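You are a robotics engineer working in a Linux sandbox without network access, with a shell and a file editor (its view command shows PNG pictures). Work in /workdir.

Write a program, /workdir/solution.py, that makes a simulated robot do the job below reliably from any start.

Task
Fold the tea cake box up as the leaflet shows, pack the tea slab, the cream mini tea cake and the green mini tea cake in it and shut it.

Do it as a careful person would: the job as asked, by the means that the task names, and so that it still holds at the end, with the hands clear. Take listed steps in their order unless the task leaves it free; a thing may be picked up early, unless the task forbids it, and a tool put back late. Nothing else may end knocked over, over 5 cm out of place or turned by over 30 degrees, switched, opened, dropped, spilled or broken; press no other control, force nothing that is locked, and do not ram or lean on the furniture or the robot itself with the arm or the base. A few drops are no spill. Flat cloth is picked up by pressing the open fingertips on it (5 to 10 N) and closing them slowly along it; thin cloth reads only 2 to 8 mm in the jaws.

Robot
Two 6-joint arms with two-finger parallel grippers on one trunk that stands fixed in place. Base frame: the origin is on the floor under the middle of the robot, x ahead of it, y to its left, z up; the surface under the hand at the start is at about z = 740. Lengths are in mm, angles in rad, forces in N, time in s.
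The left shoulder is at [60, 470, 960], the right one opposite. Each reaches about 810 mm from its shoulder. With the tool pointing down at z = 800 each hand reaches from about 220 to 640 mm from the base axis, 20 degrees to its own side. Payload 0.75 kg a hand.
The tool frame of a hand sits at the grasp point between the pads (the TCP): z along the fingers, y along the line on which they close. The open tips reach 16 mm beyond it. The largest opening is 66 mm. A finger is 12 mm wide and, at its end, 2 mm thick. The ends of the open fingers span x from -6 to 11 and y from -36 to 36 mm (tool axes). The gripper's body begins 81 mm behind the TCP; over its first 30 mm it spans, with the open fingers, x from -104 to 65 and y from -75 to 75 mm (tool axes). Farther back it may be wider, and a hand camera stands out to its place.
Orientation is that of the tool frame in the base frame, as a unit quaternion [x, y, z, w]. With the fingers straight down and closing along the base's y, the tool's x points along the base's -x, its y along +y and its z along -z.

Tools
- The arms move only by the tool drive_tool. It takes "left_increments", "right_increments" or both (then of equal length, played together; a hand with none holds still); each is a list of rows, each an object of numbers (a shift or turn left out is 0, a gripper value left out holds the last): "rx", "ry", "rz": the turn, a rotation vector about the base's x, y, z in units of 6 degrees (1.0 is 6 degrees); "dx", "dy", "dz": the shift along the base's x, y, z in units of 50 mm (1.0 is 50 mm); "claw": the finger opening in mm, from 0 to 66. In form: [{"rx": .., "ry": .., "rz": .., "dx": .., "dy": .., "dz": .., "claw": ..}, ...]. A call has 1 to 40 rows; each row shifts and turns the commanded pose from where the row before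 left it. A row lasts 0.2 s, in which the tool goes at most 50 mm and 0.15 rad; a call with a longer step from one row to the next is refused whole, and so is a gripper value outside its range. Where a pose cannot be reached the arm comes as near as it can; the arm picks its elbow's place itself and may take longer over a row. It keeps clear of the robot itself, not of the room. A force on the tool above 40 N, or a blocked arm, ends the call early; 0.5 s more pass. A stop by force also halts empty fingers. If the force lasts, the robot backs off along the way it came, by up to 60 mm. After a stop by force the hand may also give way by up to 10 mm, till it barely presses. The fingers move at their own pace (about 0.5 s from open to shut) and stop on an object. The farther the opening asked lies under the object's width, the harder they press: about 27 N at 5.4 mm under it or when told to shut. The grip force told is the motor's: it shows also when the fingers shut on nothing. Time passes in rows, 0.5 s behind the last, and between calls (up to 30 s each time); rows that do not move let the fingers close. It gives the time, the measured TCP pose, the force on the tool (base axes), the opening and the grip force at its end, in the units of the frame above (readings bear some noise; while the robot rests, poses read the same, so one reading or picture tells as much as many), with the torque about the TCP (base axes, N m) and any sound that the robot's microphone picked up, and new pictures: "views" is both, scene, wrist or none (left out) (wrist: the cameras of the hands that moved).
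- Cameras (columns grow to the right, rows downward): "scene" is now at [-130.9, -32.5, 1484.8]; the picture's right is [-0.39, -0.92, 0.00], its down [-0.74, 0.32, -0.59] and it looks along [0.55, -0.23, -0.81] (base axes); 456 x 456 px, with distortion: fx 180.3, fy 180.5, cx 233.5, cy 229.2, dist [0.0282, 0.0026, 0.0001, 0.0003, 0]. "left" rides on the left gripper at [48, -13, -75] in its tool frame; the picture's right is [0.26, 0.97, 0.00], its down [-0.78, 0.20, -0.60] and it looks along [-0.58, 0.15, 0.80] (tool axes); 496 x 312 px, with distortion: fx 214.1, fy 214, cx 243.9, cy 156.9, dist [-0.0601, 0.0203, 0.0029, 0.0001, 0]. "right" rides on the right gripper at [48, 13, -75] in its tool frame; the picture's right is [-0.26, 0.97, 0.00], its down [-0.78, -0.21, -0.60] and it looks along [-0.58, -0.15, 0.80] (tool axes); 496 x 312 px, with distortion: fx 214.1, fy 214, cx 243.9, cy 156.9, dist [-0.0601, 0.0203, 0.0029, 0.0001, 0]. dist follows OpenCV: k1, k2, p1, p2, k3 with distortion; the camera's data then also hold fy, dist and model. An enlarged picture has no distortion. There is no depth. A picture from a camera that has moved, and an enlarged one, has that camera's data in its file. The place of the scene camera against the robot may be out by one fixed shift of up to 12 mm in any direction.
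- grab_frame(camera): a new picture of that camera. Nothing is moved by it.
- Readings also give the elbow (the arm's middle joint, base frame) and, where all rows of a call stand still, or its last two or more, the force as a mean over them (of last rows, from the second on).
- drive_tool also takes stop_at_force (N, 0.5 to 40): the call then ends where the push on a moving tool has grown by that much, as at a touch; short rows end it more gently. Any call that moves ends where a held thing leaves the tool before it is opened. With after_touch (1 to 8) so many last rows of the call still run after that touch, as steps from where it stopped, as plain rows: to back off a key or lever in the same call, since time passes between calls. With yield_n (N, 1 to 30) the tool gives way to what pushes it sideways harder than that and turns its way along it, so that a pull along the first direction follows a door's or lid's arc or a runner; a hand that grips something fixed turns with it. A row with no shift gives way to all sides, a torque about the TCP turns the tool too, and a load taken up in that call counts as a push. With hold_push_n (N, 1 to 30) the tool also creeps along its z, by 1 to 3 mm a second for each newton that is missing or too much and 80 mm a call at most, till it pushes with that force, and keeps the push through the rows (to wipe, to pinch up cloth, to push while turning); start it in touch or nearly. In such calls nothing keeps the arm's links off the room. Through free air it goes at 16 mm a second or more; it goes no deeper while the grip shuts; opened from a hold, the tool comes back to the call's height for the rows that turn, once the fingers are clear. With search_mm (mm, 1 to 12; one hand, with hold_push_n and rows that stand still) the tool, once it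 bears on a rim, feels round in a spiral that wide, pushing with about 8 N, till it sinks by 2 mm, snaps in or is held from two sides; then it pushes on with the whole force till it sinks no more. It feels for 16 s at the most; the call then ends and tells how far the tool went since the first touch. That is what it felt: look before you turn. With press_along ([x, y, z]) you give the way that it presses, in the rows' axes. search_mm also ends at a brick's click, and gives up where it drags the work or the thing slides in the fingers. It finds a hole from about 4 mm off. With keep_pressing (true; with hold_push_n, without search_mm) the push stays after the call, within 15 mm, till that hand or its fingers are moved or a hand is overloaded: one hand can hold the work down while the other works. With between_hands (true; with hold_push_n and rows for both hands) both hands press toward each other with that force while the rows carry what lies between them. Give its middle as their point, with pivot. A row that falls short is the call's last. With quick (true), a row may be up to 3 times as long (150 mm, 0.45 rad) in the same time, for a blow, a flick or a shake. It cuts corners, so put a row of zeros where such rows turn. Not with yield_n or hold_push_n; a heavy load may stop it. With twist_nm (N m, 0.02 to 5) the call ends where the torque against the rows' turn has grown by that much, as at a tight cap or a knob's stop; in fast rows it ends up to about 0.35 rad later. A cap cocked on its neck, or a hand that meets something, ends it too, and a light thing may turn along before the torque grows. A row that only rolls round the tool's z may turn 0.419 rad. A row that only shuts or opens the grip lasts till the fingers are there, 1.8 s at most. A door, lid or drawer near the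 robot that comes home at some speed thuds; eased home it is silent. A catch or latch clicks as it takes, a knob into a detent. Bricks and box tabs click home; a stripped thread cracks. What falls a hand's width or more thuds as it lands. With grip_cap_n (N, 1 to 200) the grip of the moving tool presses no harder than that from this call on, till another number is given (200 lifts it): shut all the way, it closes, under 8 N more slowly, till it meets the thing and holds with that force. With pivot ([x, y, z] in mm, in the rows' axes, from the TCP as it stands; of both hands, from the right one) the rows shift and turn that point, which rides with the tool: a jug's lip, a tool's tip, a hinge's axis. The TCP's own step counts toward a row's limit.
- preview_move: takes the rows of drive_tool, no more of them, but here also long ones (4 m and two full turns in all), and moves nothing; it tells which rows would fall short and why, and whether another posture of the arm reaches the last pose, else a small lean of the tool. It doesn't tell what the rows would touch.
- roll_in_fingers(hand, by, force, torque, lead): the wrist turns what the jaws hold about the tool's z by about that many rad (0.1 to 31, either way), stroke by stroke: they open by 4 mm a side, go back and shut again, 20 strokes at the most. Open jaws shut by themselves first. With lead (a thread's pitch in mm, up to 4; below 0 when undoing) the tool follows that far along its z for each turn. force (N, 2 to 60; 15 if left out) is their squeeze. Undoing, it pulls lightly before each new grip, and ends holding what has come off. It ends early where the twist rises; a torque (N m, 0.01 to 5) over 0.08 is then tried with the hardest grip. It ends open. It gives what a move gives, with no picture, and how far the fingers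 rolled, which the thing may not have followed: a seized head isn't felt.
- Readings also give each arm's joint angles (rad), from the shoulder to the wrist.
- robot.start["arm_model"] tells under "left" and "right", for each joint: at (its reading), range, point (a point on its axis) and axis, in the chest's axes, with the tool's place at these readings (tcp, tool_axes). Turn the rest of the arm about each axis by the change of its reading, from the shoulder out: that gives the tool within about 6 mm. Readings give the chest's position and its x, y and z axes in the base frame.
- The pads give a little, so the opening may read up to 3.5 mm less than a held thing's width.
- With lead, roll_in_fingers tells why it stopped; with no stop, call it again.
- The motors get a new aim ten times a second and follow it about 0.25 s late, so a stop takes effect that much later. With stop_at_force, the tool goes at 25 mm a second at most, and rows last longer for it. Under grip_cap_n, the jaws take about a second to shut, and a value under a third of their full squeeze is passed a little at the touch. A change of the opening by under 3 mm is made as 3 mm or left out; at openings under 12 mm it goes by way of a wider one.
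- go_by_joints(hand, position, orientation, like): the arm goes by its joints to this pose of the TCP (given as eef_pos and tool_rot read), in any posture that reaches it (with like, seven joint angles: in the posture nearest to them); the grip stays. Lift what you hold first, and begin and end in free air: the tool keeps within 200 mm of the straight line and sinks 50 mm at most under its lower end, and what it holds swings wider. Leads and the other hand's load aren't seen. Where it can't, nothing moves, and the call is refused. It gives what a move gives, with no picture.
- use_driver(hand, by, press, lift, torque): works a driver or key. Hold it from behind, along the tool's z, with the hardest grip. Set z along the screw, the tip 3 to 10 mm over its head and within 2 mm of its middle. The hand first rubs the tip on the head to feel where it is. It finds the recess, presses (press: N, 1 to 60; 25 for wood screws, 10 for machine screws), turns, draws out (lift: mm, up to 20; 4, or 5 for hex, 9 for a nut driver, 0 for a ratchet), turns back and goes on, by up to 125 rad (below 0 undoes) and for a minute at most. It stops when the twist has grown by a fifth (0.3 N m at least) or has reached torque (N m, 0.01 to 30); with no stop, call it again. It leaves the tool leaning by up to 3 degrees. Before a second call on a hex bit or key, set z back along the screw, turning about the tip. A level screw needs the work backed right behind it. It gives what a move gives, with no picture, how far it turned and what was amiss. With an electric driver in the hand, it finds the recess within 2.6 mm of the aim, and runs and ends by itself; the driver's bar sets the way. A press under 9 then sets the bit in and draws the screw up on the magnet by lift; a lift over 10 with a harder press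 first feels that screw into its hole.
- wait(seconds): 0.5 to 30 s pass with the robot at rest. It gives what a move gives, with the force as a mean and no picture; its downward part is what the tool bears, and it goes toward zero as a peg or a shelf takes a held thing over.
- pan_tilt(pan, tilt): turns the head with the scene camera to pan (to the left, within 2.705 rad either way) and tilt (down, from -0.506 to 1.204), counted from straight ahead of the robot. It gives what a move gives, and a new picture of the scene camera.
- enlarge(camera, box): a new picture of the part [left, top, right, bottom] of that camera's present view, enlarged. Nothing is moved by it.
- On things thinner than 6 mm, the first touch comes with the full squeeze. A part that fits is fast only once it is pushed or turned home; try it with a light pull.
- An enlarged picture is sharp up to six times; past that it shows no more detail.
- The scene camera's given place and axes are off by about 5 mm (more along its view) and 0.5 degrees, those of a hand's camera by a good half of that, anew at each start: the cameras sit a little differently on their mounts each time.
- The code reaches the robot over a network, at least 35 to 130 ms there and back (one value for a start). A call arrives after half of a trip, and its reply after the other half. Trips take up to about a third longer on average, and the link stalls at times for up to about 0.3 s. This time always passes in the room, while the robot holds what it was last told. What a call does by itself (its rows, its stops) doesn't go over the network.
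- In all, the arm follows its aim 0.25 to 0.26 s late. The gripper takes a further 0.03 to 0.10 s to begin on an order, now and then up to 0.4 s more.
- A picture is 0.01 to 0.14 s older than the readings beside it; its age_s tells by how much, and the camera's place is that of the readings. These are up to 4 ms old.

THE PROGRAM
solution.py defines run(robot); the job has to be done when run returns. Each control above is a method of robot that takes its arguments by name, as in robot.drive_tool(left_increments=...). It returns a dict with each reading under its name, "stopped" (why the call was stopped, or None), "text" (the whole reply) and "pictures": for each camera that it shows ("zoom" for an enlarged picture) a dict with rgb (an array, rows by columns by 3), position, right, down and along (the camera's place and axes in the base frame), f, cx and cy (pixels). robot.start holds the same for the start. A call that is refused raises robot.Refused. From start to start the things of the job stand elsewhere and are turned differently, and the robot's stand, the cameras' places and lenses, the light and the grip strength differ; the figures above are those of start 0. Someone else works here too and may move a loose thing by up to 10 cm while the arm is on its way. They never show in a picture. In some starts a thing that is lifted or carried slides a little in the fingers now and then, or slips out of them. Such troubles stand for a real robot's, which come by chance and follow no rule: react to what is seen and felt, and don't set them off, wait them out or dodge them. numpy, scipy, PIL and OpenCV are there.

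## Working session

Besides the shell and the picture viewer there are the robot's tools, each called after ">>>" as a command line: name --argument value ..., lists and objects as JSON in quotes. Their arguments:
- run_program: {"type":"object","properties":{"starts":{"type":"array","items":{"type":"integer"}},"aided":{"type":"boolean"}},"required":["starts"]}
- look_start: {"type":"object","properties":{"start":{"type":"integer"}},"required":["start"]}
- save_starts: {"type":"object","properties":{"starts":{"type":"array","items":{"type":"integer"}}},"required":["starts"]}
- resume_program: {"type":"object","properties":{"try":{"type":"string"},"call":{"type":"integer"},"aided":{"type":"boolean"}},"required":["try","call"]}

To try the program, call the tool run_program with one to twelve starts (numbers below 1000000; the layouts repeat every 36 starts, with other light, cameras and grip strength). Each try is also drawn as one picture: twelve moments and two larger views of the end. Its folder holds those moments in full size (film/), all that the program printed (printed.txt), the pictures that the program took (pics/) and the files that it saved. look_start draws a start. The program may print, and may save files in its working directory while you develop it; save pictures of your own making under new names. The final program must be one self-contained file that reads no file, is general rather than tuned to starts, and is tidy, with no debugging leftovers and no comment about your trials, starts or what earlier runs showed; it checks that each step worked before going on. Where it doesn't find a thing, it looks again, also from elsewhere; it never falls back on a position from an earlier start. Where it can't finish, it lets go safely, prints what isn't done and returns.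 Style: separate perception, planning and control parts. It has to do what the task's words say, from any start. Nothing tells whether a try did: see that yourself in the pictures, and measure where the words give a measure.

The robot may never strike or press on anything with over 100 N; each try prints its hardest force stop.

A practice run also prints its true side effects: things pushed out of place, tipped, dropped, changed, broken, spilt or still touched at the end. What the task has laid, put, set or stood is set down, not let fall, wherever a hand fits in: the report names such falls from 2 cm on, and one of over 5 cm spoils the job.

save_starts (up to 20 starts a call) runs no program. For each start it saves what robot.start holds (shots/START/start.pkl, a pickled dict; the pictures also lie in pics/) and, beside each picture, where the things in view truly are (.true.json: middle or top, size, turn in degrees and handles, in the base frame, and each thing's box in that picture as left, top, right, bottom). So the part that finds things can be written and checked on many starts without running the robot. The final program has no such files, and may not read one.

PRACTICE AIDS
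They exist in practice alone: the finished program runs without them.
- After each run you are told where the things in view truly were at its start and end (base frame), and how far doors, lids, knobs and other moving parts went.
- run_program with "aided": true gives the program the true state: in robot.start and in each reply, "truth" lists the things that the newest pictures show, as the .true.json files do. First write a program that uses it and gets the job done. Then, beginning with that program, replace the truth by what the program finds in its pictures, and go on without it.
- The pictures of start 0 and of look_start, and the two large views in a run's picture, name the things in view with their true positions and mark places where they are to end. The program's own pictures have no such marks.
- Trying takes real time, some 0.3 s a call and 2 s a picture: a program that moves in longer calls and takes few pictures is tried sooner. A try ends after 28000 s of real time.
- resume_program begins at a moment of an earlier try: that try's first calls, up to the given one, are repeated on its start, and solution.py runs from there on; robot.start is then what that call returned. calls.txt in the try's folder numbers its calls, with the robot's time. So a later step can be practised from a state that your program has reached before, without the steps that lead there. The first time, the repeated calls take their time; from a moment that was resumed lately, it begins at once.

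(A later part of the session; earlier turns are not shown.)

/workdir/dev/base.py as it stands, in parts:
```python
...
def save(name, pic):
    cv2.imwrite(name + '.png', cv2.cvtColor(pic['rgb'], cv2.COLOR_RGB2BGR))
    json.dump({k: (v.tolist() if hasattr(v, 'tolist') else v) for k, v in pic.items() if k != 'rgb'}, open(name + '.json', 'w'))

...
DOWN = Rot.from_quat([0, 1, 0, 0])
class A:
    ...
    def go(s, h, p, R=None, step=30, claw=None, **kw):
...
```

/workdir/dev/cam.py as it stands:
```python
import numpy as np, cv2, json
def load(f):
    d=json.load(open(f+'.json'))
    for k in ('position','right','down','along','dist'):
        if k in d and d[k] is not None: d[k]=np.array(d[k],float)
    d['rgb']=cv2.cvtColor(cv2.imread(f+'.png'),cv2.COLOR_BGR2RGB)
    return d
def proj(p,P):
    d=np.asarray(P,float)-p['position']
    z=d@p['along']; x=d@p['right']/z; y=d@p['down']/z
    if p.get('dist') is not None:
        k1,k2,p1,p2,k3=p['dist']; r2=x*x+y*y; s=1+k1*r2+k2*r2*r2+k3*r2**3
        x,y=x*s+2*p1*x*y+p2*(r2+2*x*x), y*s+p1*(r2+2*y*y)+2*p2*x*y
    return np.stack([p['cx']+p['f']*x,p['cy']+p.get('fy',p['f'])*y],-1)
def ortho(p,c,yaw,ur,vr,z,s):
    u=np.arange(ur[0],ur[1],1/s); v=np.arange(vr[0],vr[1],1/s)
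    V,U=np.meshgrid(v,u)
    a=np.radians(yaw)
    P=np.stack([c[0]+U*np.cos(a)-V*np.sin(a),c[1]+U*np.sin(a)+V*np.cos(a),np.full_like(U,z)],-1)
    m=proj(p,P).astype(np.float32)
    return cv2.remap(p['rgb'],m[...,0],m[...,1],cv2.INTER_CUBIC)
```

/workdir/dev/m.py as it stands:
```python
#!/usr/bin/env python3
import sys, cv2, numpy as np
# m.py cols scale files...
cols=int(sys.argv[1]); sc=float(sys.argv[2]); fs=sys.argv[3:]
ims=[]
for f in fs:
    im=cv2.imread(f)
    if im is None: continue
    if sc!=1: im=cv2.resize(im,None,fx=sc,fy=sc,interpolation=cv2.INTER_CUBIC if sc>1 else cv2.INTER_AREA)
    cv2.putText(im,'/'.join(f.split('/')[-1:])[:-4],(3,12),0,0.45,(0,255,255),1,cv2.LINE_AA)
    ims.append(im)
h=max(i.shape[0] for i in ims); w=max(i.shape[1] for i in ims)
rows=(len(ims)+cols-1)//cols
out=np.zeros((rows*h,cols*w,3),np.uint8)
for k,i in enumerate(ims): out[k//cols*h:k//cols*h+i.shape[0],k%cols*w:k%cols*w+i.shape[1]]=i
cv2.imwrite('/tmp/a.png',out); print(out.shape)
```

View /tmp/a.png

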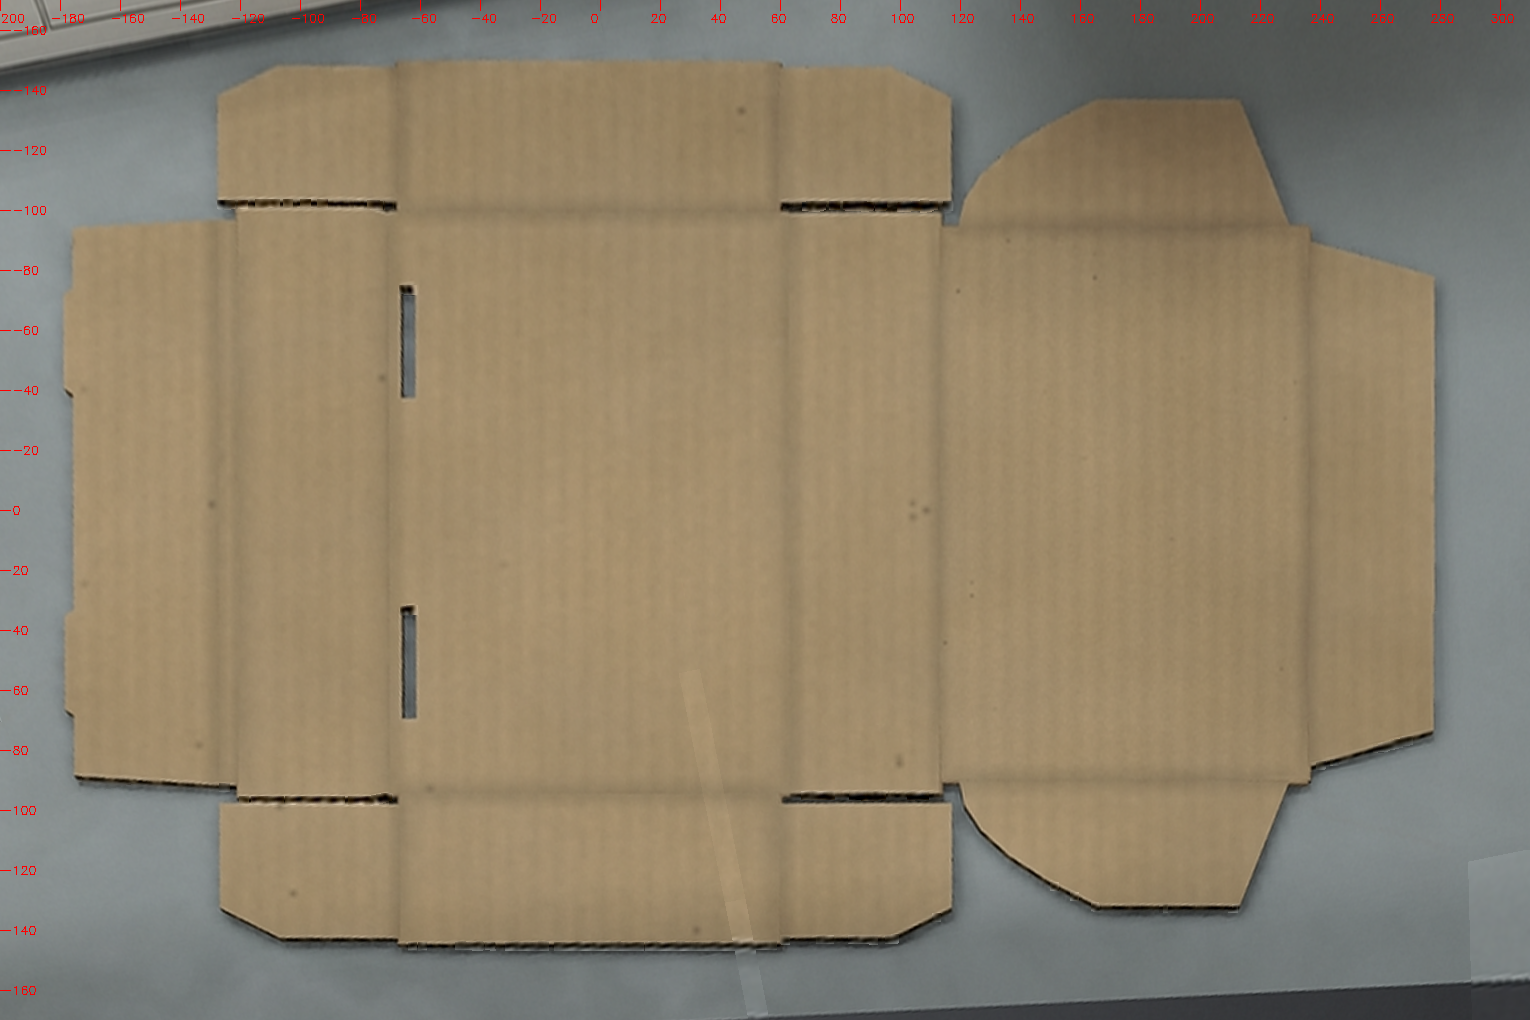

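```bash
cd /workdir; cat > dev/fit0.py <<'EOF'
import sys; sys.path.insert(0,'/workdir/dev')
from cam import *
from scipy.spatial.transform import Rotation as Rot
from scipy.optimize import least_squares
from scipy.ndimage import map_coordinates
half=[(0,172),(36,172),(37.5,175),(69.5,175),(71,172),(91.3,172),(94.3,123.5),(94.3,117.5),(97.7,117.5),None,(100.5,117.5),(100.5,124),(135.5,124),(145.3,104.5),(145.3,64),(147,64),(147,-64),(145.3,-64),(145.3,-101),(135.5,-120.5),(100.5,-120.5),None,(92.7,-123.5),(100.3,-125.5),(109.5,-131.5),(117,-140.5),(126,-153.5),(134.5,-169),(134.5,-216.5),(92.7,-233),(92.7,-240),(87.5,-240),(75.5,-281),(0,-281)]
segs=[]
for s in (1,-1):
    for a,b in zip(half[:-1],half[1:]):
        if a and b: segs.append(((s*a[0],a[1]),(s*b[0],b[1]),s))
    q=[(35,58.2),(72,58.2),(72,63),(35,63),(35,58.2)]
    for a,b in zip(q[:-1],q[1:]): segs.append(((s*a[0],a[1]),(s*b[0],b[1]),s))
    q=[(97.7,117.5),(97.7,66),(100.5,66),(100.5,117.5)]
    for a,b in zip(q[:-1],q[1:]): segs.append(((s*a[0],a[1]),(s*b[0],b[1]),s))
    q=[(100.5,-117),(100.5,-66),(97.2,-66),(97.2,-117)]
    for a,b in zip(q[:-1],q[1:]): segs.append(((s*a[0],a[1]),(s*b[0],b[1]),s))
P=[];N=[]
for a,b,s in segs:
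    a=np.array(a);b=np.array(b);L=np.linalg.norm(b-a)
    if L<4: continue
    t=(b-a)/L;n=np.array([-t[1],t[0]])*s
    for f in (np.arange(int(L/3)+1)+.5)/(int(L/3)+1): P.append([*(a+(b-a)*f),2.8]);N.append([*n,0])
P=np.array(P);N=np.array(N)
def moved(p,x,c):
    R=Rot.from_rotvec(x[3:]); q=dict(p)
    q['position']=R.apply(p['position']-c)+c+x[:3]
    for k in ('right','down','along'): q[k]=R.apply(p[k])
    return q
def fit(p,c,box,x0=None):
    Rb=Rot.from_euler('z',box[2],degrees=True)
    W=Rb.apply(P)+[box[0],box[1],740]; Nw=Rb.apply(N)
    im=p['rgb'].astype(np.float32)
    f=cv2.GaussianBlur(im[...,0]-im[...,2],(0,0),0.7); dark=cv2.dilate((cv2.morphologyEx((im.sum(2)<240).astype(np.uint8),cv2.MORPH_OPEN,np.ones((9,9)))),np.ones((7,7)))
    best=None
    rng=np.random.default_rng(0)
    for tr in range(25):
        x=np.r_[rng.normal(0,4,3),rng.normal(0,.03,3)]*(tr>0)
        for w in (25,18,12,8,5,3,3):
            q=moved(p,x,c); uv=proj(q,W); n=proj(q,W+Nw*.5)-uv
            T=proj(q,W+np.cross(Nw,[0,0,1])*.5)-uv; T/=np.linalg.norm(T,axis=1)[:,None]; n=n-(n*T).sum(1)[:,None]*T; n/=np.linalg.norm(n,axis=1)[:,None]
            ok=(uv[:,0]>3)&(uv[:,0]<492)&(uv[:,1]>3)&(uv[:,1]<308)&((W-q['position'])@q['along']>30)
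            s=np.arange(-w,w+.1,.5); S=uv[:,None]+s[None,:,None]*n[:,None]
            g=map_coordinates(f,[S[...,1],S[...,0]],order=1,mode='nearest'); dk=map_coordinates(dark,[S[...,1],S[...,0]],order=0,mode='nearest')
            d=g[:,:-2]-g[:,2:]; d[dk[:,1:-1]>0]=0
            j=d.argmax(1); ok&=d.max(1)>9
            tg=uv+s[1:-1][j][:,None]*n
            if ok.sum()<20: break
            r=least_squares(lambda y:np.r_[((proj(moved(p,y,c),W[ok])-tg[ok])*n[ok]).sum(1),y[:3]/10,y[3:]/.1],x,loss='cauchy',f_scale=max(w/6,.5),x_scale=[1,1,1,.01,.01,.01]); x=r.x
        else:
            sc=(abs(r.fun[:-6])<.7).sum()
            if best is None or sc>best[0]: best=(sc,x,ok.sum())
    return best,W
if __name__=='__main__':
    import pickle
    log=pickle.load(open('log.pkl','rb'))
    for k in [0,1,2,3,5,6,7,8,10,11,12,13,15,16,17,18]:
        h='left' if k<10 else 'right'
        p=load(f'w{k:02d}'); R=Rot.from_quat(log[k][h+'_tool_rot']); c=np.array(log[k][h+'_eef_pos'])+R.apply([0,0,16])
        (sc,x,n),W=fit(p,c,(393.7,103.8,-3.0))
        print(k,h,sc,n,'dp',np.round(x[:3],1),'dr',np.round(np.degrees(x[3:]),1),'tool',np.round(np.degrees(R.inv().apply(x[3:])),1),log[k][h+'_joint angles'])
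        im=cv2.cvtColor(p['rgb'],cv2.COLOR_RGB2BGR)
        for q,col in ((p,(0,0,255)),(moved(p,x,c),(255,0,0))):
            for u in proj(q,W): 
                if abs(u).max()<1000: cv2.circle(im,tuple(np.round(u).astype(int)),1,col,-1)
        cv2.imwrite(f'/tmp/f{k:02d}.png',im)
EOF
cd runs/004_start5; python3 ../../dev/fit0.py; /workdir/dev/m.py 3 0.8 /tmp/f0[0126].png /tmp/f1[02].png
```

```text
0 left 273 275 dp [ 0.9 -0.4  1.5] dr [-1.5  0.1  2. ] tool [ 1.5  0.1 -2. ] [0.866, 0.281, 0.0, 1.733, 0.007, 1.129, 0.862]
1 left 257 281 dp [ 1.4 -0.9  1.5] dr [-1.4 -0.   2.1] tool [ 1.4 -0.1 -2.1] [0.866, 0.461, 0.0, 1.81, 0.007, 0.855, 0.862]
2 left 393 426 dp [ 0.7 -6.2  1.1] dr [-0.8 -0.4  2.2] tool [-0.3 -1.  -2.2] [0.665, 0.45, 0.0, 1.684, 0.026, 1.065, -0.913]
3 left 270 295 dp [ 2.  -3.9  1.2] dr [-1.1 -0.3  2. ] tool [ 0.6 -1.  -2. ] [0.665, 0.442, 0.0, 1.684, 0.024, 1.04, -0.141]
5 left 228 234 dp [3.9 1.6 4.7] dr [-0.7  0.3  2.5] tool [-0.8 -0.4 -2.5] [0.836, 0.38, 0.0, 2.169, 0.93, 0.037, -0.897]
6 left 160 166 dp [ 2.7 -0.6 -1.4] dr [-0.9 -0.4  1.9] tool [ 1.5 -0.4 -1.5] [0.595, 1.073, 0.0, 0.707, 0.173, 1.667, 0.576]
7 left 186 187 dp [5.6 3.1 0.6] dr [-0.3  0.6  2.4] tool [ 0.3 -0.8 -2.4] [0.564, 0.524, 0.0, 1.899, 0.953, 0.613, -0.204]
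8 left 273 274 dp [ 1.3 -1.4  1. ] dr [-1.5  0.1  2.1] tool [ 1.5  0.2 -2.1] [0.878, 0.33, 0.0, 1.688, -0.012, 1.159, 0.885]
10 right 258 270 dp [-0.4 -0.5  2.9] dr [-0.  -0.7 -1.8] tool [ 0.  -0.7  1.8] [1.054, 0.721, 0.0, 1.018, -0.009, 1.417, 1.054]
11 right 208 242 dp [-0.2  0.8  3.6] dr [-0.2 -0.4 -1.8] tool [ 0.2 -0.3  1.8] [1.094, 1.038, 0.0, 0.754, -0.01, 1.365, 1.098]
12 right 295 334 dp [-1.  -0.7  3.3] dr [-0.8 -0.4 -2.2] tool [0.4 0.7 2.2] [0.92, 0.902, 0.0, 0.89, 0.016, 1.381, -0.649]
13 right 226 244 dp [-0.3  0.6  2.3] dr [-0.5 -0.4 -2. ] tool [0.6 0.1 2. ] [0.939, 0.956, 0.0, 0.742, 0.005, 1.452, 0.148]
15 right 180 218 dp [-0.3  3.8  3.4] dr [ 0.9 -0.7 -1.4] tool [-0.1 -0.6  1.7] [1.307, 0.878, 0.0, 1.169, -0.606, 1.047, 1.59]
16 right 156 160 dp [0.9 0.1 2.2] dr [-0.4  0.4 -1.8] tool [ 0.4 -0.1  1.8] [0.873, 1.227, 0.0, 0.405, 0.192, 1.33, 0.831]
17 right 153 182 dp [-136.1  103.4  -69.7] dr [ -9.6 -27.6 -31. ] tool [  9.4 -40.2  10.3] [0.934, 1.056, 0.0, 0.876, 0.501, 0.784, 0.651]
18 right 260 274 dp [-0.1  0.3  2.5] dr [ 0.1 -0.6 -1.9] tool [-0.1 -0.6  1.9] [1.052, 0.764, 0.0, 0.963, 0.007, 1.431, 1.035]
(500, 1191, 3)
```

View /tmp/a.png

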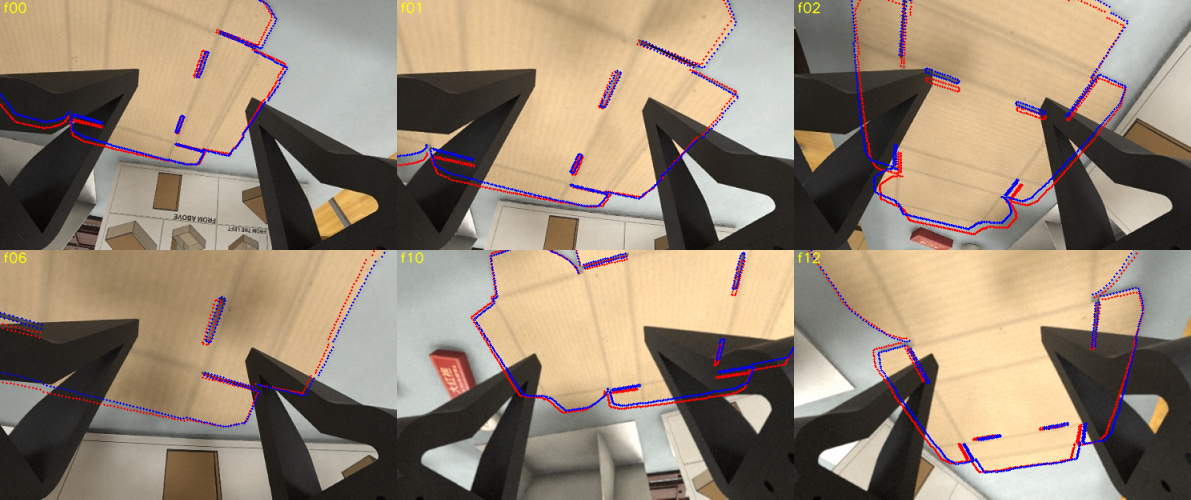

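```bash
cd /workdir; python3 -c "import mujoco" ; python3 -c "import matplotlib"; python3 -c "import numba"; which gcc g++ cc; cat > dev/arm.py <<'EOF'
import numpy as np
from scipy.spatial.transform import Rotation as Rot
def rot(axis, a):
    x, y, z = axis; c, s = np.cos(a), np.sin(a); C = 1 - c
    return np.array([[c + x*x*C, x*y*C - z*s, x*z*C + y*s], [y*x*C + z*s, c + y*y*C, y*z*C - x*s], [z*x*C - y*s, z*y*C + x*s, c + z*z*C]])
USED = [0, 1, 3, 4, 5, 6]
class Arm:
    def __init__(s, start, h):
        m = start['arm_model'][h]
        c = np.array(start['chest position']); A = np.array(start['chest axes']).T
        s.at = np.array(m['at'])[USED]; s.range = np.array(m['range'])[USED]
        s.pt = np.array(m['point'])[USED] @ A.T + c; ax = np.array(m['axis'])[USED] @ A.T
        s.ax = ax / np.linalg.norm(ax, axis=1)[:, None]
        s.p0 = A @ m['tcp'] + c; s.R0 = Rot.from_matrix(A @ np.array(m['tool_axes']).T).as_matrix()
    def fk(s, q, jac=False):
        R = np.eye(3); t = np.zeros(3); P = []; Z = []
        for i in range(6):
            P.append(R @ s.pt[i] + t); Z.append(R @ s.ax[i])
            r = rot(s.ax[i], q[i] - s.at[i]); t = t + R @ (s.pt[i] - r @ s.pt[i]); R = R @ r
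        p = R @ s.p0 + t
        if not jac: return p, R @ s.R0
        P = np.array(P); Z = np.array(Z)
        return p, R @ s.R0, np.vstack([np.cross(Z, p - P).T, Z.T]), P
    def ik(s, p, R, q):
        q = np.array(q, float)
        for _ in range(40):
            pp, RR, J, _ = s.fk(q, True)
            e = np.r_[p - pp, 200 * Rot.from_matrix(R @ RR.T).as_rotvec()]; J[3:] *= 200
            if np.linalg.norm(e) < .01: break
            d = np.linalg.solve(J.T @ J + 4 * np.eye(6), J.T @ e)
            q = np.clip(q + d / max(1, abs(d).max() / .4), s.range[:, 0], s.range[:, 1])
        return q, np.linalg.norm(e)
EOF
python3 - <<'EOF'
import sys; sys.path.insert(0,'/workdir/dev')
from arm import *
import pickle
np.set_printoptions(precision=2,suppress=True,linewidth=150)
for st in (5,0,1):
  s=pickle.load(open(f'shots/{st}/start.pkl','rb'))
  for h in('left','right'):
    a=Arm(s,h); p,R,J,P=a.fk(np.zeros(6),True); print(st,h,p,P.ravel(),J[3:].T.ravel(),R.ravel(),sep='\n') if st==5 else print(p)
s=pickle.load(open('shots/5/start.pkl','rb'))
log=pickle.load(open('runs/004_start5/log.pkl','rb'))
for k,l in enumerate(log[::2]):
    h='left' if k<5 else 'right'
    a=Arm(s,h); p,R=a.fk(np.array(l[h+'_joint angles'])[USED])
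    print(p-l[h+'_eef_pos'],np.degrees((Rot.from_matrix(R)*Rot.from_quat(l[h+'_tool_rot']).inv()).as_rotvec()))
print(log[5]['text'][-700:]); print(log[16]['text'][-400:]); print(log[16].keys())
EOF
cat dev/base.py > solution.py; cat >> solution.py <<'EOF'
import pickle, time
def run(robot):
    a = A(robot)
    log = []
    a.go('right', [330, -400, 1050])
    pic = robot.pan_tilt(pan=0.0, tilt=0.95)['pictures']['scene']
    c = np.array([280., 20, 980]); v = c - pic['position']; v /= np.linalg.norm(v)
    z = np.array([.5, -1, 0]); z -= v * (z @ v); z /= np.linalg.norm(z)
    k = 0
    for ang, claw in ((0, 66), (0, 0), (-45, 0), (-90, 0), (-90, 66)):
        R = Rot.from_matrix(np.array([v, np.cross(z, v), z]).T) * Rot.from_euler('z', ang, degrees=True)
        r = a.go('left', c, R, claw=claw); r = robot.wait(seconds=1)
        for w, back in ((22, 35), (55, 70)):
            u, vv = proj(pic, c - z * back)
            rr = robot.enlarge(camera='scene', box=[int(u - w), int(vv - w), int(u + w), int(vv + w)]); save(f'g{k}', rr['pictures']['zoom']); k += 1
            log.append({kk: x for kk, x in r.items() if kk != 'pictures'})
    pickle.dump(log, open('log.pkl', 'wb'))
    log = []
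    rng = np.random.default_rng(0)
    for h, p0, R0 in (('left', np.array([380, 150, 900.]), Rot.from_euler('x', -30, degrees=True) * Rot.from_euler('z', -45, degrees=True) * DOWN), ('right', np.array([380, -150, 900.]), Rot.from_euler('x', 30, degrees=True) * Rot.from_euler('z', 45, degrees=True) * DOWN)):
        a.go(h, p0, R0)
        for i in range(45):
            sc = 1 if i < 20 else .25
            p = p0 + rng.uniform(-30, 30, 3) * sc; R = Rot.from_rotvec(rng.uniform(-.15, .15, 3) * sc) * R0
            d = p - a.p[h]; w = np.degrees((R * a.R[h].inv()).as_rotvec()); n = 4
            r = robot.drive_tool(**{h + '_increments': [dict(dx=d[0]/50/n, dy=d[1]/50/n, dz=d[2]/50/n, rx=w[0]/6/n, ry=w[1]/6/n, rz=w[2]/6/n)] * n})
            a.p[h], a.R[h] = p, R
            log.append((h, p, R.as_matrix(), {kk: x for kk, x in r.items() if kk != 'pictures'}))
            if i % 5 == 0:
                r = robot.wait(seconds=2); log.append((h, p, R.as_matrix(), {kk: x for kk, x in r.items() if kk != 'pictures'}))
        a.go(h, p0 * [1, 2.5, 1.1])
    pickle.dump(log, open('log2.pkl', 'wb'))
EOF
```

```text
5
left
[ 119.45  469.99 1759.8 ]
[  60.    470.    912.     60.    470.    960.    119.51  469.98 1260.01  119.58  469.98 1460.09  119.51  470.03 1560.04  119.49  470.01 1664.77]
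[ 0.  0. -1. -0.  1.  0. -0.  1.  0. -0. -0. -1. -0.  1.  0.  0.  0. -1.]
[ 1.  0. -0. -0.  1.  0.  0. -0.  1.]
5
right
[ 119.47 -470.06 1759.71]
[  60.   -470.    912.     60.   -470.    960.    119.59 -469.97 1260.02  119.58 -469.99 1460.01  119.57 -469.99 1559.96  119.52 -470.06 1664.68]
[ 0.  0.  1. -0.  1.  0. -0.  1.  0. -0. -0.  1. -0.  1.  0. -0. -0.  1.]
[ 1. -0. -0.  0.  1. -0.  0.  0.  1.]
[ 119.67  470.13 1759.54]
[ 119.63 -469.9  1759.45]
[ 119.53  469.94 1759.77]
[ 119.45 -470.15 1759.67]
[-0.   -0.2   0.03] [-0.06 -0.07 -0.01]
[0.43 0.04 0.6 ] [-0.01 -0.03  0.07]
[ 0.03 -0.14 -0.19] [ 0.07  0.   -0.04]
[-0.33 -0.17  0.12] [-0.01 -0.05 -0.01]
[-0.2  -0.15 -0.62] [0.02 0.07 0.05]
[ 0.23 -0.46 -0.4 ] [-0.05  0.14 -0.08]
[ 0.05 -0.54  0.05] [-0.04  0.02 -0.18]
[ 0.1  -0.4  -0.11] [-0.04  0.08 -0.04]
[-0.42  0.43  0.61] [-0.05  0.01  0.11]
[-0.04 -0.12  0.54] [ 0.08 -0.04  0.06]
, 2.169, 0.93, 0.037, -0.897]
left_elbow: [172.0, 346.0, 1216.0]
left hand out of reach, approached as far as the arm can: row 8 (row 8: the arm can't take that pose from this posture; short by 6.0 mm and 0.105 rad)
right_eef_pos: [328.3, -517.9, 1051.0]
right_tool_rot: [0.0, 1.0, 0.003, -0.011]
right_force: [2.5, 0.2, 0.7]
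right_torque: [0.0, 0.05, -0.04]
right_opening: 66.0
right_gripper_force: 0.0
right_joint angles: [-0.178, -0.269, 0.0, 1.888, 0.0, 1.546, -0.18]
right_elbow: [38.0, -465.9, 1265.1]
left joints allow a turn about the tool's z of: [2.967, -3.84]
chest position: [-0.0, 0.0, 960.0]
chest axes: [[1.0, 0.0, 0.0], [0.0, 1.0, 0.0], [0.0, 0.0, 1.0]]
head pan, tilt: [0.148, 0.949]
, 0.192, 1.33, 0.831]
right_elbow: [255.0, -238.0, 1004.8]
right hand out of reach, approached as far as the arm can: row 6 (row 6: joint 2 at its end (1 is at the shoulder); short by 12.0 mm and 0.052 rad)
right joints allow a turn about the tool's z of: [2.094, -3.84]
chest position: [-0.0, 0.0, 960.0]
chest axes: [[1.0, 0.0, 0.0], [0.0, 1.0, 0.0], [0.0, 0.0, 1.0]]
head pan, tilt: [0.148, 0.949]
dict_keys(['stopped', 'text', 'time', 'left_eef_pos', 'left_tool_rot', 'left_force', 'left_torque', 'left_opening', 'left_gripper_force', 'left_joint angles', 'left_elbow', 'right_eef_pos', 'right_tool_rot', 'right_force', 'right_torque', 'right_opening', 'right_gripper_force', 'right_joint angles', 'right_elbow', 'right hand out of reach, approached as far as the arm can', "right joints allow a turn about the tool's z of", 'chest position', 'chest axes', 'head pan, tilt', 'truth'])
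Traceback (most recent call last):
  File "<string>", line 1, in <module>
    import matplotlib
ModuleNotFoundError: No module named 'matplotlib'
Traceback (most recent call last):
  File "<string>", line 1, in <module>
    import numba
ModuleNotFoundError: No module named 'numba'
which: no gcc in (/usr/local/sbin:/usr/local/bin:/usr/sbin:/usr/bin:/sbin:/bin)
which: no g++ in (/usr/local/sbin:/usr/local/bin:/usr/sbin:/usr/bin:/sbin:/bin)
which: no cc in (/usr/local/sbin:/usr/local/bin:/usr/sbin:/usr/bin:/sbin:/bin)
```

>>> run_program --starts '[5]'

```text
start 5: the program crashed; ended at 20 s after 24 calls; force stops 0; side effects: none; picture: runs/005_start5/film.png
truly, at the start (base frame, mm): tea cake box middle [394.0, 104.0, 741.0], turned 177.0 degrees; tea slab middle [381.0, -268.0, 750.0], turned 155.0 degrees; tea cake box inside top [393.0, 102.0, 743.0], turned 177.0 degrees; mini tea cake middle [490.0, -294.0, 750.0], turned -36.0 degrees; mini tea cake middle [350.0, -437.0, 750.0], turned 154.0 degrees; tea cake box back wall middle [389.0, 12.0, 741.0], turned to -0.0 degrees (shut 90.0, open 0.0); tea cake box right back ear middle [268.0, 19.0, 741.0], turned to 0.0 degrees (shut 90.0, open 0.0); tea cake box right side middle [272.0, 110.0, 741.0], turned to 0.0 degrees (shut 90.0, open 0.0); tea cake box lid middle [385.0, -74.0, 741.0], turned to -0.0 degrees (shut 90.0, open 0.0); tea cake box right lid wing middle [274.0, -71.0, 741.0], turned to 0.0 degrees (shut 90.0, open 0.0); tea cake box front wall middle [398.0, 196.0, 741.0], turned to -0.0 degrees (shut 90.0, open 0.0); tea cake box right front ear middle [277.0, 202.0, 741.0], turned to -0.0 degrees (shut 90.0, open 0.0); tea cake box left back ear middle [510.0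, 7.0, 741.0], turned to 0.0 degrees (shut 90.0, open 0.0); tea cake box left side middle [515.0, 98.0, 741.0], turned to 0.0 degrees (shut 90.0, open 0.0); tea cake box wall top middle [400.0, 224.0, 741.0], turned to -0.0 degrees (shut 90.0, open 0.0); tea cake box left lid wing middle [495.0, -83.0, 741.0], turned to 0.0 degrees (shut 90.0, open 0.0)
truly, at the end (base frame, mm): tea cake box middle [394.0, 104.0, 741.0], turned 177.0 degrees; tea slab middle [381.0, -268.0, 750.0], turned 155.0 degrees; tea cake box inside top [393.0, 102.0, 743.0], turned 177.0 degrees; mini tea cake middle [490.0, -294.0, 750.0], turned -36.0 degrees; mini tea cake middle [350.0, -437.0, 750.0], turned 154.0 degrees; tea cake box right back ear middle [268.0, 19.0, 741.0], turned to 0.0 degrees (shut 90.0, open 0.0); tea cake box right side middle [272.0, 110.0, 741.0], turned to 0.0 degrees (shut 90.0, open 0.0); tea cake box back wall middle [389.0, 12.0, 741.0], turned to -0.0 degrees (shut 90.0, open 0.0); tea cake box right lid wing middle [274.0, -71.0, 741.0], turned to 0.0 degrees (shut 90.0, open 0.0); tea cake box lid middle [385.0, -74.0, 741.0], turned to -0.0 degrees (shut 90.0, open 0.0); tea cake box right front ear middle [277.0, 202.0, 741.0], turned to -0.0 degrees (shut 90.0, open 0.0); tea cake box front wall middle [398.0, 196.0, 741.0], turned to -0.0 degrees (shut 90.0, open 0.0); tea cake box lid flap middle [381.0, -156.0, 741.0], turned to 0.0 degrees (shut 90.0, open 0.0); tea cake box wall top middle [400.0, 224.0, 741.0], turned to -0.0 degrees (shut 90.0, open 0.0); tea cake box left back ear middle [510.0, 7.0, 741.0], turned to 0.0 degrees (shut 90.0, open 0.0); tea cake box left side middle [515.0, 98.0, 741.0], turned to 0.0 degrees (shut 90.0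, open 0.0)
truly, parts that move: tea cake box back wall turns from 90 (shut) to 0 (open) degrees: -0 at the start, -0 to -0 on the way, -0 at the end; tea cake box right back ear turns from 90 (shut) to 0 (open) degrees: 0 at the start, 0 to 0 on the way, 0 at the end; tea cake box right side turns from 90 (shut) to 0 (open) degrees: 0 at the start, 0 to 0 on the way, 0 at the end; tea cake box lid turns from 90 (shut) to 0 (open) degrees: -0 at the start, -0 to -0 on the way, -0 at the end; tea cake box right lid wing turns from 90 (shut) to 0 (open) degrees: 0 at the start, 0 to 0 on the way, 0 at the end; tea cake box front wall turns from 90 (shut) to 0 (open) degrees: -0 at the start, -0 to -0 on the way, -0 at the end; tea cake box right front ear turns from 90 (shut) to 0 (open) degrees: -0 at the start, -0 to -0 on the way, -0 at the end; tea cake box left back ear turns from 90 (shut) to 0 (open) degrees: 0 at the start, 0 to 0 on the way, 0 at the end
que: [0.05, 0.11, 0.05]
left_opening: 0.0
left_gripper_force: 26.2
left_joint angles: [1.133, 0.264, 0.0, 2.292, -3.06, 1.002, 2.646]
left_elbow: [117.9, 346.9, 1233.9]
left h
left [280.  20. 980.] -> [285.0, 22.2, 987.7] [ 5.2 14.9  9.9] [0.7, -1.7, 2.7] None
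time: 12.5
left_eef_pos: [285.1, 22.6, 987.3]
left_tool_rot: [0.477, 0.513, -0.221, 0.679]
left_force: [0.6, 0.3, 2.7]
left_torque: [0.09, 0.0, -0.03]
left_opening: 0.0
left_gripper_force: 25.7
left_joint angles: [1.133, 0.267, 0.0, 2.293, -3.06, 1.009, 2.662]
left_elbow: [117.9, 346.9, 1233.9]
left
left [280.  20. 980.] -> [285.1, 22.6, 987.3] [ 22.4 -25.7  14.6] [0.6, 0.3, 2.7] None
time: 15.0
left_eef_pos: [284.1, 22.4, 986.6]
left_tool_rot: [0.461, 0.526, -0.243, 0.672]
left_force: [0.9, -0.7, 2.0]
left_torque: [0.04, 0.02, 0.04]
left_opening: 0.0
left_gripper_force: 25.6
left_joint angles: [1.133, 0.269, 0.0, 2.293, -3.065, 1.012, 2.726]
left_elbow: [118.1, 346.0, 1233.0]
le
left [280.  20. 980.] -> [284.1, 22.4, 986.6] [ 37.6 -64.3  17.9] [0.9, -0.7, 2.0] None
time: 17.5
left_eef_pos: [283.7, 22.1, 985.4]
left_tool_rot: [0.448, 0.539, -0.262, 0.663]
left_force: [0.0, -0.3, 1.2]
left_torque: [0.08, 0.01, 0.05]
left_opening: 66.0
left_gripper_force: 0.0
left_joint angles: [1.134, 0.269, 0.0, 2.295, -3.065, 1.011, 2.78]
left_elbow: [118.1, 346.0, 1233.0]
lef
left [280.  20. 980.] -> [283.7, 22.1, 985.4] [ 36.5 -61.3  17.3] [0.0, -0.3, 1.2] None
time: 20.2
left_eef_pos: [291.0, 34.9, 968.7]
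left_tool_rot: [0.449, 0.605, -0.261, 0.604]
left_force: [1.9, -4.4, -2.2]
left_torque: [-0.07, -0.07, 0.04]
left_opening: 66.0
left_gripper_force: 0.1
left_joint angles: [1.107, 0.213, 0.0, 2.313, -3.063, 0.819, 2.864]
left_elbow: [114.0, 361.1, 1241.0]
left [380. 150. 900.] -> [291.0, 34.9, 968.7] [-32.5 -59.6  -7.1] [1.9, -4.4, -2.2] None
Traceback (most recent call last):
  File "solution.py", line 60, in run
    r = robot.drive_tool(**{h + '_increments': [dict(dx=d[0]/50/n, dy=d[1]/50/n, dz=d[2]/50/n, rx=w[0]/6/n, ry=w[1]/6/n, rz=w[2]/6/n)] * n})
Refused: row 1 steps farther than a row can; nothing moved
```

View /tmp/a.png

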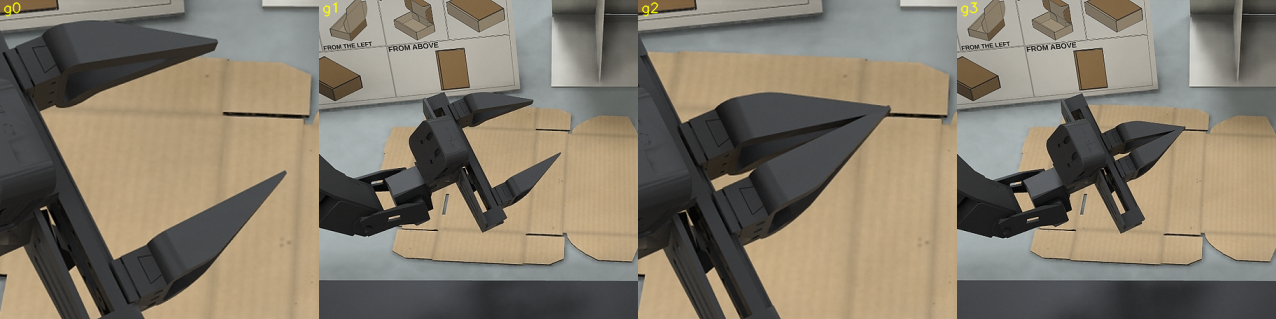

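```bash
cd /workdir; cat > dev/arm.py <<'EOF'
import numpy as np
from scipy.spatial.transform import Rotation as Rot
def rot(axis, a):
    x, y, z = axis; c, s = np.cos(a), np.sin(a); C = 1 - c
    return np.array([[c + x*x*C, x*y*C - z*s, x*z*C + y*s], [y*x*C + z*s, c + y*y*C, y*z*C - x*s], [z*x*C - y*s, z*y*C + x*s, c + z*z*C]])
USED = [0, 1, 3, 4, 5, 6]
RANGE = np.array([[-3.054, 3.054], [-1.815, 1.2217], [0.035, 3.1067], [-3.054, 3.054], [-1.8326, 2.199], [-3.054, 3.054]])
class Arm:
    def __init__(s, h):
        g = 1 if h == 'left' else -1; s.g = g
        s.pt = np.array([[60, 470*g, 960], [60, 470*g, 960], [119.55, 470*g, 1260], [119.55, 470*g, 1460], [119.55, 470*g, 1560], [119.55, 470*g, 1665.]])
        s.ax = np.array([[0, 0, -g], [0, 1, 0], [0, 1, 0], [0, 0, -g], [0, 1, 0], [0, 0, -g]], float)
        s.p0 = np.array([119.55, 470*g, 1759.7]); s.range = RANGE
    def fk(s, q, jac=False):
        R = np.eye(3); t = np.zeros(3); P = []; Z = []
        for i in range(6):
            P.append(R @ s.pt[i] + t); Z.append(R @ s.ax[i])
            r = rot(s.ax[i], q[i]); t = t + R @ (s.pt[i] - r @ s.pt[i]); R = R @ r
        p = R @ s.p0 + t
        if not jac: return p, R
        P = np.array(P); Z = np.array(Z)
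        return p, R, np.vstack([np.cross(Z, p - P).T, Z.T]), P
    def ik(s, p, R, q=None):
        w = p - R[:, 2] * 199.7 - s.pt[0]
        q1 = -s.g * np.arctan2(w[1], w[0]); r = np.hypot(w[0], w[1]); d = np.linalg.norm(w)
        L1 = np.hypot(59.55, 300); off = np.arctan2(59.55, 300)
        c = (d*d - L1*L1 - 9e4) / (600 * L1)
        e = np.arccos(np.clip(c, -1, 1))
        q2 = np.arctan2(r, w[2]) - np.arctan2(300*np.sin(e), L1 + 300*np.cos(e)) - off; q3 = e + off
        M = (rot(s.ax[0], q1) @ rot(s.ax[1], q2 + q3)).T @ R
        a = np.arctan2(M[1, 2], M[0, 2]); b = np.arccos(np.clip(M[2, 2], -1, 1)); cc = np.arctan2(M[2, 1], -M[2, 0])
        c1 = np.array([q1, q2, q3, -s.g*a, b, -s.g*cc]); c2 = np.array([q1, q2, q3, -s.g*a + np.pi, -b, -s.g*cc + np.pi])
        c2 = (c2 + np.pi) % (2*np.pi) - np.pi
        best = c1 if q is None or abs(c1 - q).sum() <= abs(c2 - q).sum() else c2
        return best, max(0, d - L1 - 300)
EOF
cat dev/base.py dev/arm.py > solution.py; cat >> solution.py <<'EOF'
import pickle, time
def jgo(a, h, p, R, claw=None, flip=False):
    arm = Arm(h); q0, _ = arm.ik(a.p[h], a.R[h].as_matrix(), np.array(a.r[h + '_joint angles'])[USED]); q1, _ = arm.ik(np.array(p, float), R.as_matrix())
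    print('q', np.round(q1, 2))
    n = int(abs(q1 - q0).sum() / .12) + 2
    rows = []
    for i in range(1, n + 1):
        pp, RR = arm.fk(q0 + (q1 - q0) * i / n); RR = Rot.from_matrix(RR)
        d = (pp - a.p[h]) / 50; w = np.degrees((RR * a.R[h].inv()).as_rotvec()) / 6
        rows.append(dict(dx=d[0], dy=d[1], dz=d[2], rx=w[0], ry=w[1], rz=w[2])); a.p[h], a.R[h] = pp, RR
        if claw is not None: rows[-1]['claw'] = claw
    for i in range(0, n, 40): a.r = a.robot.drive_tool(**{h + '_increments': rows[i:i + 40]})
    print(h, np.round(p), a.r[h + '_eef_pos'], [k for k in a.r if 'reach' in k])
    return a.r
def run(robot):
    a = A(robot)
    log = []
    jgo(a, 'right', [330, -400, 1050], DOWN)
    pic = robot.pan_tilt(pan=0.0, tilt=0.95)['pictures']['scene']
    c = np.array([330., -50, 980]); v = c - pic['position']; v /= np.linalg.norm(v)
    z = np.array([-.2, -1, 0]); z -= v * (z @ v); z /= np.linalg.norm(z)
    k = 0
    for ang, claw in ((0, 66), (0, 0), (45, 0), (90, 0), (180, 0)):
        R = Rot.from_matrix(np.array([v, np.cross(z, v), z]).T) * Rot.from_euler('z', ang, degrees=True)
        r = jgo(a, 'left', c, R, claw=claw); r = robot.wait(seconds=1)
        for w, back in ((22, 35), (55, 70)):
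            u, vv = proj(pic, c - z * back)
            rr = robot.enlarge(camera='scene', box=[int(u - w), int(vv - w), int(u + w), int(vv + w)]); save(f'g{k}', rr['pictures']['zoom']); k += 1
            log.append({kk: x for kk, x in r.items() if kk != 'pictures'})
    pickle.dump(log, open('log.pkl', 'wb'))
    log = []
    rng = np.random.default_rng(0)
    for h, p0, R0 in (('left', np.array([380, 150, 850.]), Rot.from_euler('x', -30, degrees=True) * Rot.from_euler('z', -45, degrees=True) * DOWN), ('right', np.array([380, -150, 850.]), Rot.from_euler('z', 45, degrees=True) * DOWN)):
        jgo(a, h, p0, R0)
        for i in range(45):
            sc = 1 if i < 20 else .25
            p = p0 + rng.uniform(-30, 30, 3) * sc; R = Rot.from_rotvec(rng.uniform(-.12, .12, 3) * sc) * R0
            d = p - a.p[h]; w = np.degrees((R * a.R[h].inv()).as_rotvec()); n = 4
            r = robot.drive_tool(**{h + '_increments': [dict(dx=d[0]/50/n, dy=d[1]/50/n, dz=d[2]/50/n, rx=w[0]/6/n, ry=w[1]/6/n, rz=w[2]/6/n)] * n})
            a.p[h], a.R[h] = p, R; a.r = r
            log.append((h, p, R.as_matrix(), {kk: x for kk, x in r.items() if kk != 'pictures'}))
            if i % 5 == 0:
                r = robot.wait(seconds=2); log.append((h, p, R.as_matrix(), {kk: x for kk, x in r.items() if kk != 'pictures'}))
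        a.go(h, p0 * [1, 2.5, 1.2])
    pickle.dump(log, open('log2.pkl', 'wb'))
EOF
python3 - <<'EOF'
import sys; sys.path.insert(0,'/workdir/dev')
from arm import *
np.set_printoptions(precision=2,suppress=True,linewidth=150)
a=Arm('left')
for h in('left','right'):
  a=Arm(h); q=np.array([.3,.4,1.2,.5,.7,-.4]); print(a.ik(*a.fk(q)))
a=Arm('left')
c = np.array([330., -50, 980]); v = c - [-126,0,1484]; v /= np.linalg.norm(v)
z = np.array([-.2, -1, 0]); z -= v * (z @ v); z /= np.linalg.norm(z)
for ang in (0,45,90,180): print(a.ik(c,(Rot.from_matrix(np.array([v, np.cross(z, v), z]).T) * Rot.from_euler('z', ang, degrees=True)).as_matrix()))
EOF
```

```text
(array([ 0.3,  0.4,  1.2,  0.5,  0.7, -0.4]), 0)
(array([ 0.3,  0.4,  1.2,  0.5,  0.7, -0.4]), 0)
(array([ 0.82,  0.57,  1.7 ,  2.  ,  1.05, -3.11]), 0)
(array([0.82, 0.57, 1.7 , 2.  , 1.05, 2.39]), 0)
(array([0.82, 0.57, 1.7 , 2.  , 1.05, 1.61]), 0)
(array([0.82, 0.57, 1.7 , 2.  , 1.05, 0.04]), 0)
```

```bash
cd /workdir; sed -i 's/((0, 66), (0, 0), (45, 0), (90, 0), (180, 0))/((180, 66), (180, 0), (135, 0), (90, 0), (45, 66))/' solution.py
```

```text
(no output)
```

>>> run_program --starts '[5]'

```text
start 5: the program ran to its end; ended at 219 s after 135 calls; force stops 0; side effects: none; picture: runs/006_start5/film.png
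truly, at the start (base frame, mm): tea cake box middle [394.0, 104.0, 741.0], turned 177.0 degrees; tea slab middle [381.0, -268.0, 750.0], turned 155.0 degrees; tea cake box inside top [393.0, 102.0, 743.0], turned 177.0 degrees; mini tea cake middle [490.0, -294.0, 750.0], turned -36.0 degrees; mini tea cake middle [350.0, -437.0, 750.0], turned 154.0 degrees; tea cake box back wall middle [389.0, 12.0, 741.0], turned to -0.0 degrees (shut 90.0, open 0.0); tea cake box right back ear middle [268.0, 19.0, 741.0], turned to 0.0 degrees (shut 90.0, open 0.0); tea cake box right side middle [272.0, 110.0, 741.0], turned to 0.0 degrees (shut 90.0, open 0.0); tea cake box lid middle [385.0, -74.0, 741.0], turned to -0.0 degrees (shut 90.0, open 0.0); tea cake box right lid wing middle [274.0, -71.0, 741.0], turned to 0.0 degrees (shut 90.0, open 0.0); tea cake box front wall middle [398.0, 196.0, 741.0], turned to -0.0 degrees (shut 90.0, open 0.0); tea cake box right front ear middle [277.0, 202.0, 741.0], turned to -0.0 degrees (shut 90.0, open 0.0); tea cake box left back ear middle [510.0, 7.0, 741.0], turned to 0.0 degrees (shut 90.0, open 0.0); tea cake box left side middle [515.0, 98.0, 741.0], turned to 0.0 degrees (shut 90.0, open 0.0); tea cake box wall top middle [400.0, 224.0, 741.0], turned to -0.0 degrees (shut 90.0, open 0.0); tea cake box left lid wing middle [495.0, -83.0, 741.0], turned to 0.0 degrees (shut 90.0, open 0.0)
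truly, at the end (base frame, mm): tea cake box middle [394.0, 104.0, 741.0], turned 177.0 degrees; tea slab middle [381.0, -268.0, 750.0], turned 155.0 degrees; tea cake box inside top [393.0, 102.0, 743.0], turned 177.0 degrees; mini tea cake middle [490.0, -294.0, 750.0], turned -36.0 degrees; mini tea cake middle [350.0, -437.0, 750.0], turned 154.0 degrees; tea cake box inner wall middle [401.0, 252.0, 741.0], turned to -0.0 degrees (shut 90.0, open 0.0); tea cake box wall top middle [400.0, 224.0, 741.0], turned to -0.0 degrees (shut 90.0, open 0.0); tea cake box front wall middle [398.0, 196.0, 741.0], turned to -0.0 degrees (shut 90.0, open 0.0); leaflet middle [643.0, 285.0, 873.0], turned -82.0 degrees; tea cake box right front ear middle [277.0, 202.0, 741.0], turned to -0.0 degrees (shut 90.0, open 0.0); tea cake box lid flap middle [381.0, -156.0, 741.0], turned to 0.0 degrees (shut 90.0, open 0.0); tea cake box left front ear middle [520.0, 190.0, 741.0], turned to -0.0 degrees (shut 90.0, open 0.0); tea cake box right side middle [272.0, 110.0, 741.0], turned to 0.0 degrees (shut 90.0, open 0.0); tea cake box lid middle [385.0, -74.0, 741.0], turned to -0.0 degrees (shut 90.0, open 0.0); leaflet middle [681.0, -200.0, 873.0], turned 90.0 degrees; tea cake box left lid wing middle [495.0, -83.0, 741.0], turned to 0.0 degrees (shut 90.0, open 0.0)
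truly, parts that move: tea cake box back wall turns from 90 (shut) to 0 (open) degrees: -0 at the start, -0 to -0 on the way, -0 at the end; tea cake box right back ear turns from 90 (shut) to 0 (open) degrees: 0 at the start, 0 to 0 on the way, 0 at the end; tea cake box right side turns from 90 (shut) to 0 (open) degrees: 0 at the start, 0 to 0 on the way, 0 at the end; tea cake box lid turns from 90 (shut) to 0 (open) degrees: -0 at the start, -0 to -0 on the way, -0 at the end; tea cake box right lid wing turns from 90 (shut) to 0 (open) degrees: 0 at the start, 0 to 0 on the way, 0 at the end; tea cake box front wall turns from 90 (shut) to 0 (open) degrees: -0 at the start, -0 to -0 on the way, -0 at the end; tea cake box right front ear turns from 90 (shut) to 0 (open) degrees: -0 at the start, -0 to -0 on the way, -0 at the end; tea cake box left back ear turns from 90 (shut) to 0 (open) degrees: 0 at the start, 0 to 0 on the way, 0 at the end
q [ 0.25 -0.26  1.89  0.    1.52  0.25]
right [ 330 -400 1050] [331.6, -400.5, 1052.3] []
q [0.82 0.57 1.7  2.   1.05 0.04]
left [330. -50. 980.] [327.9, -51.9, 984.0] []
q [0.82 0.57 1.7  2.   1.05 0.04]
left [330. -50. 980.] [328.5, -51.3, 982.9] []
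q [0.82 0.57 1.7  2.   1.05 0.82]
left [330. -50. 980.] [329.5, -50.8, 977.4] []
q [0.82 0.57 1.7  2.   1.05 1.61]
left [330. -50. 980.] [325.6, -50.2, 975.1] []
q [0.82 0.57 1.7  2.   1.05 2.39]
left [330. -50. 980.] [325.5, -50.6, 979.3] []
q [ 0.6   0.36  1.92  0.72  0.67 -0.72]
left [380. 150. 850.] [375.7, 149.7, 849.4] []
left [ 380.  375. 1020.] -> [376.7, 372.8, 1019.3] [-1.5  2.6  0. ] [0.0, -0.8, -2.5] None
q [ 0.79  0.48  1.61  0.    1.05 -0.  ]
right [ 380. -150.  850.] [376.4, -156.1, 849.5] []
right [ 380. -375. 1020.] -> [376.7, -373.8, 1017.2] [ 0.2  1.3 -0.2] [-0.3, 0.2, -4.1] None
```

```bash
cd /workdir/runs/006_start5; /workdir/dev/m.py 3 1 g[024687].png
```

```text
(912, 1368, 3)
```

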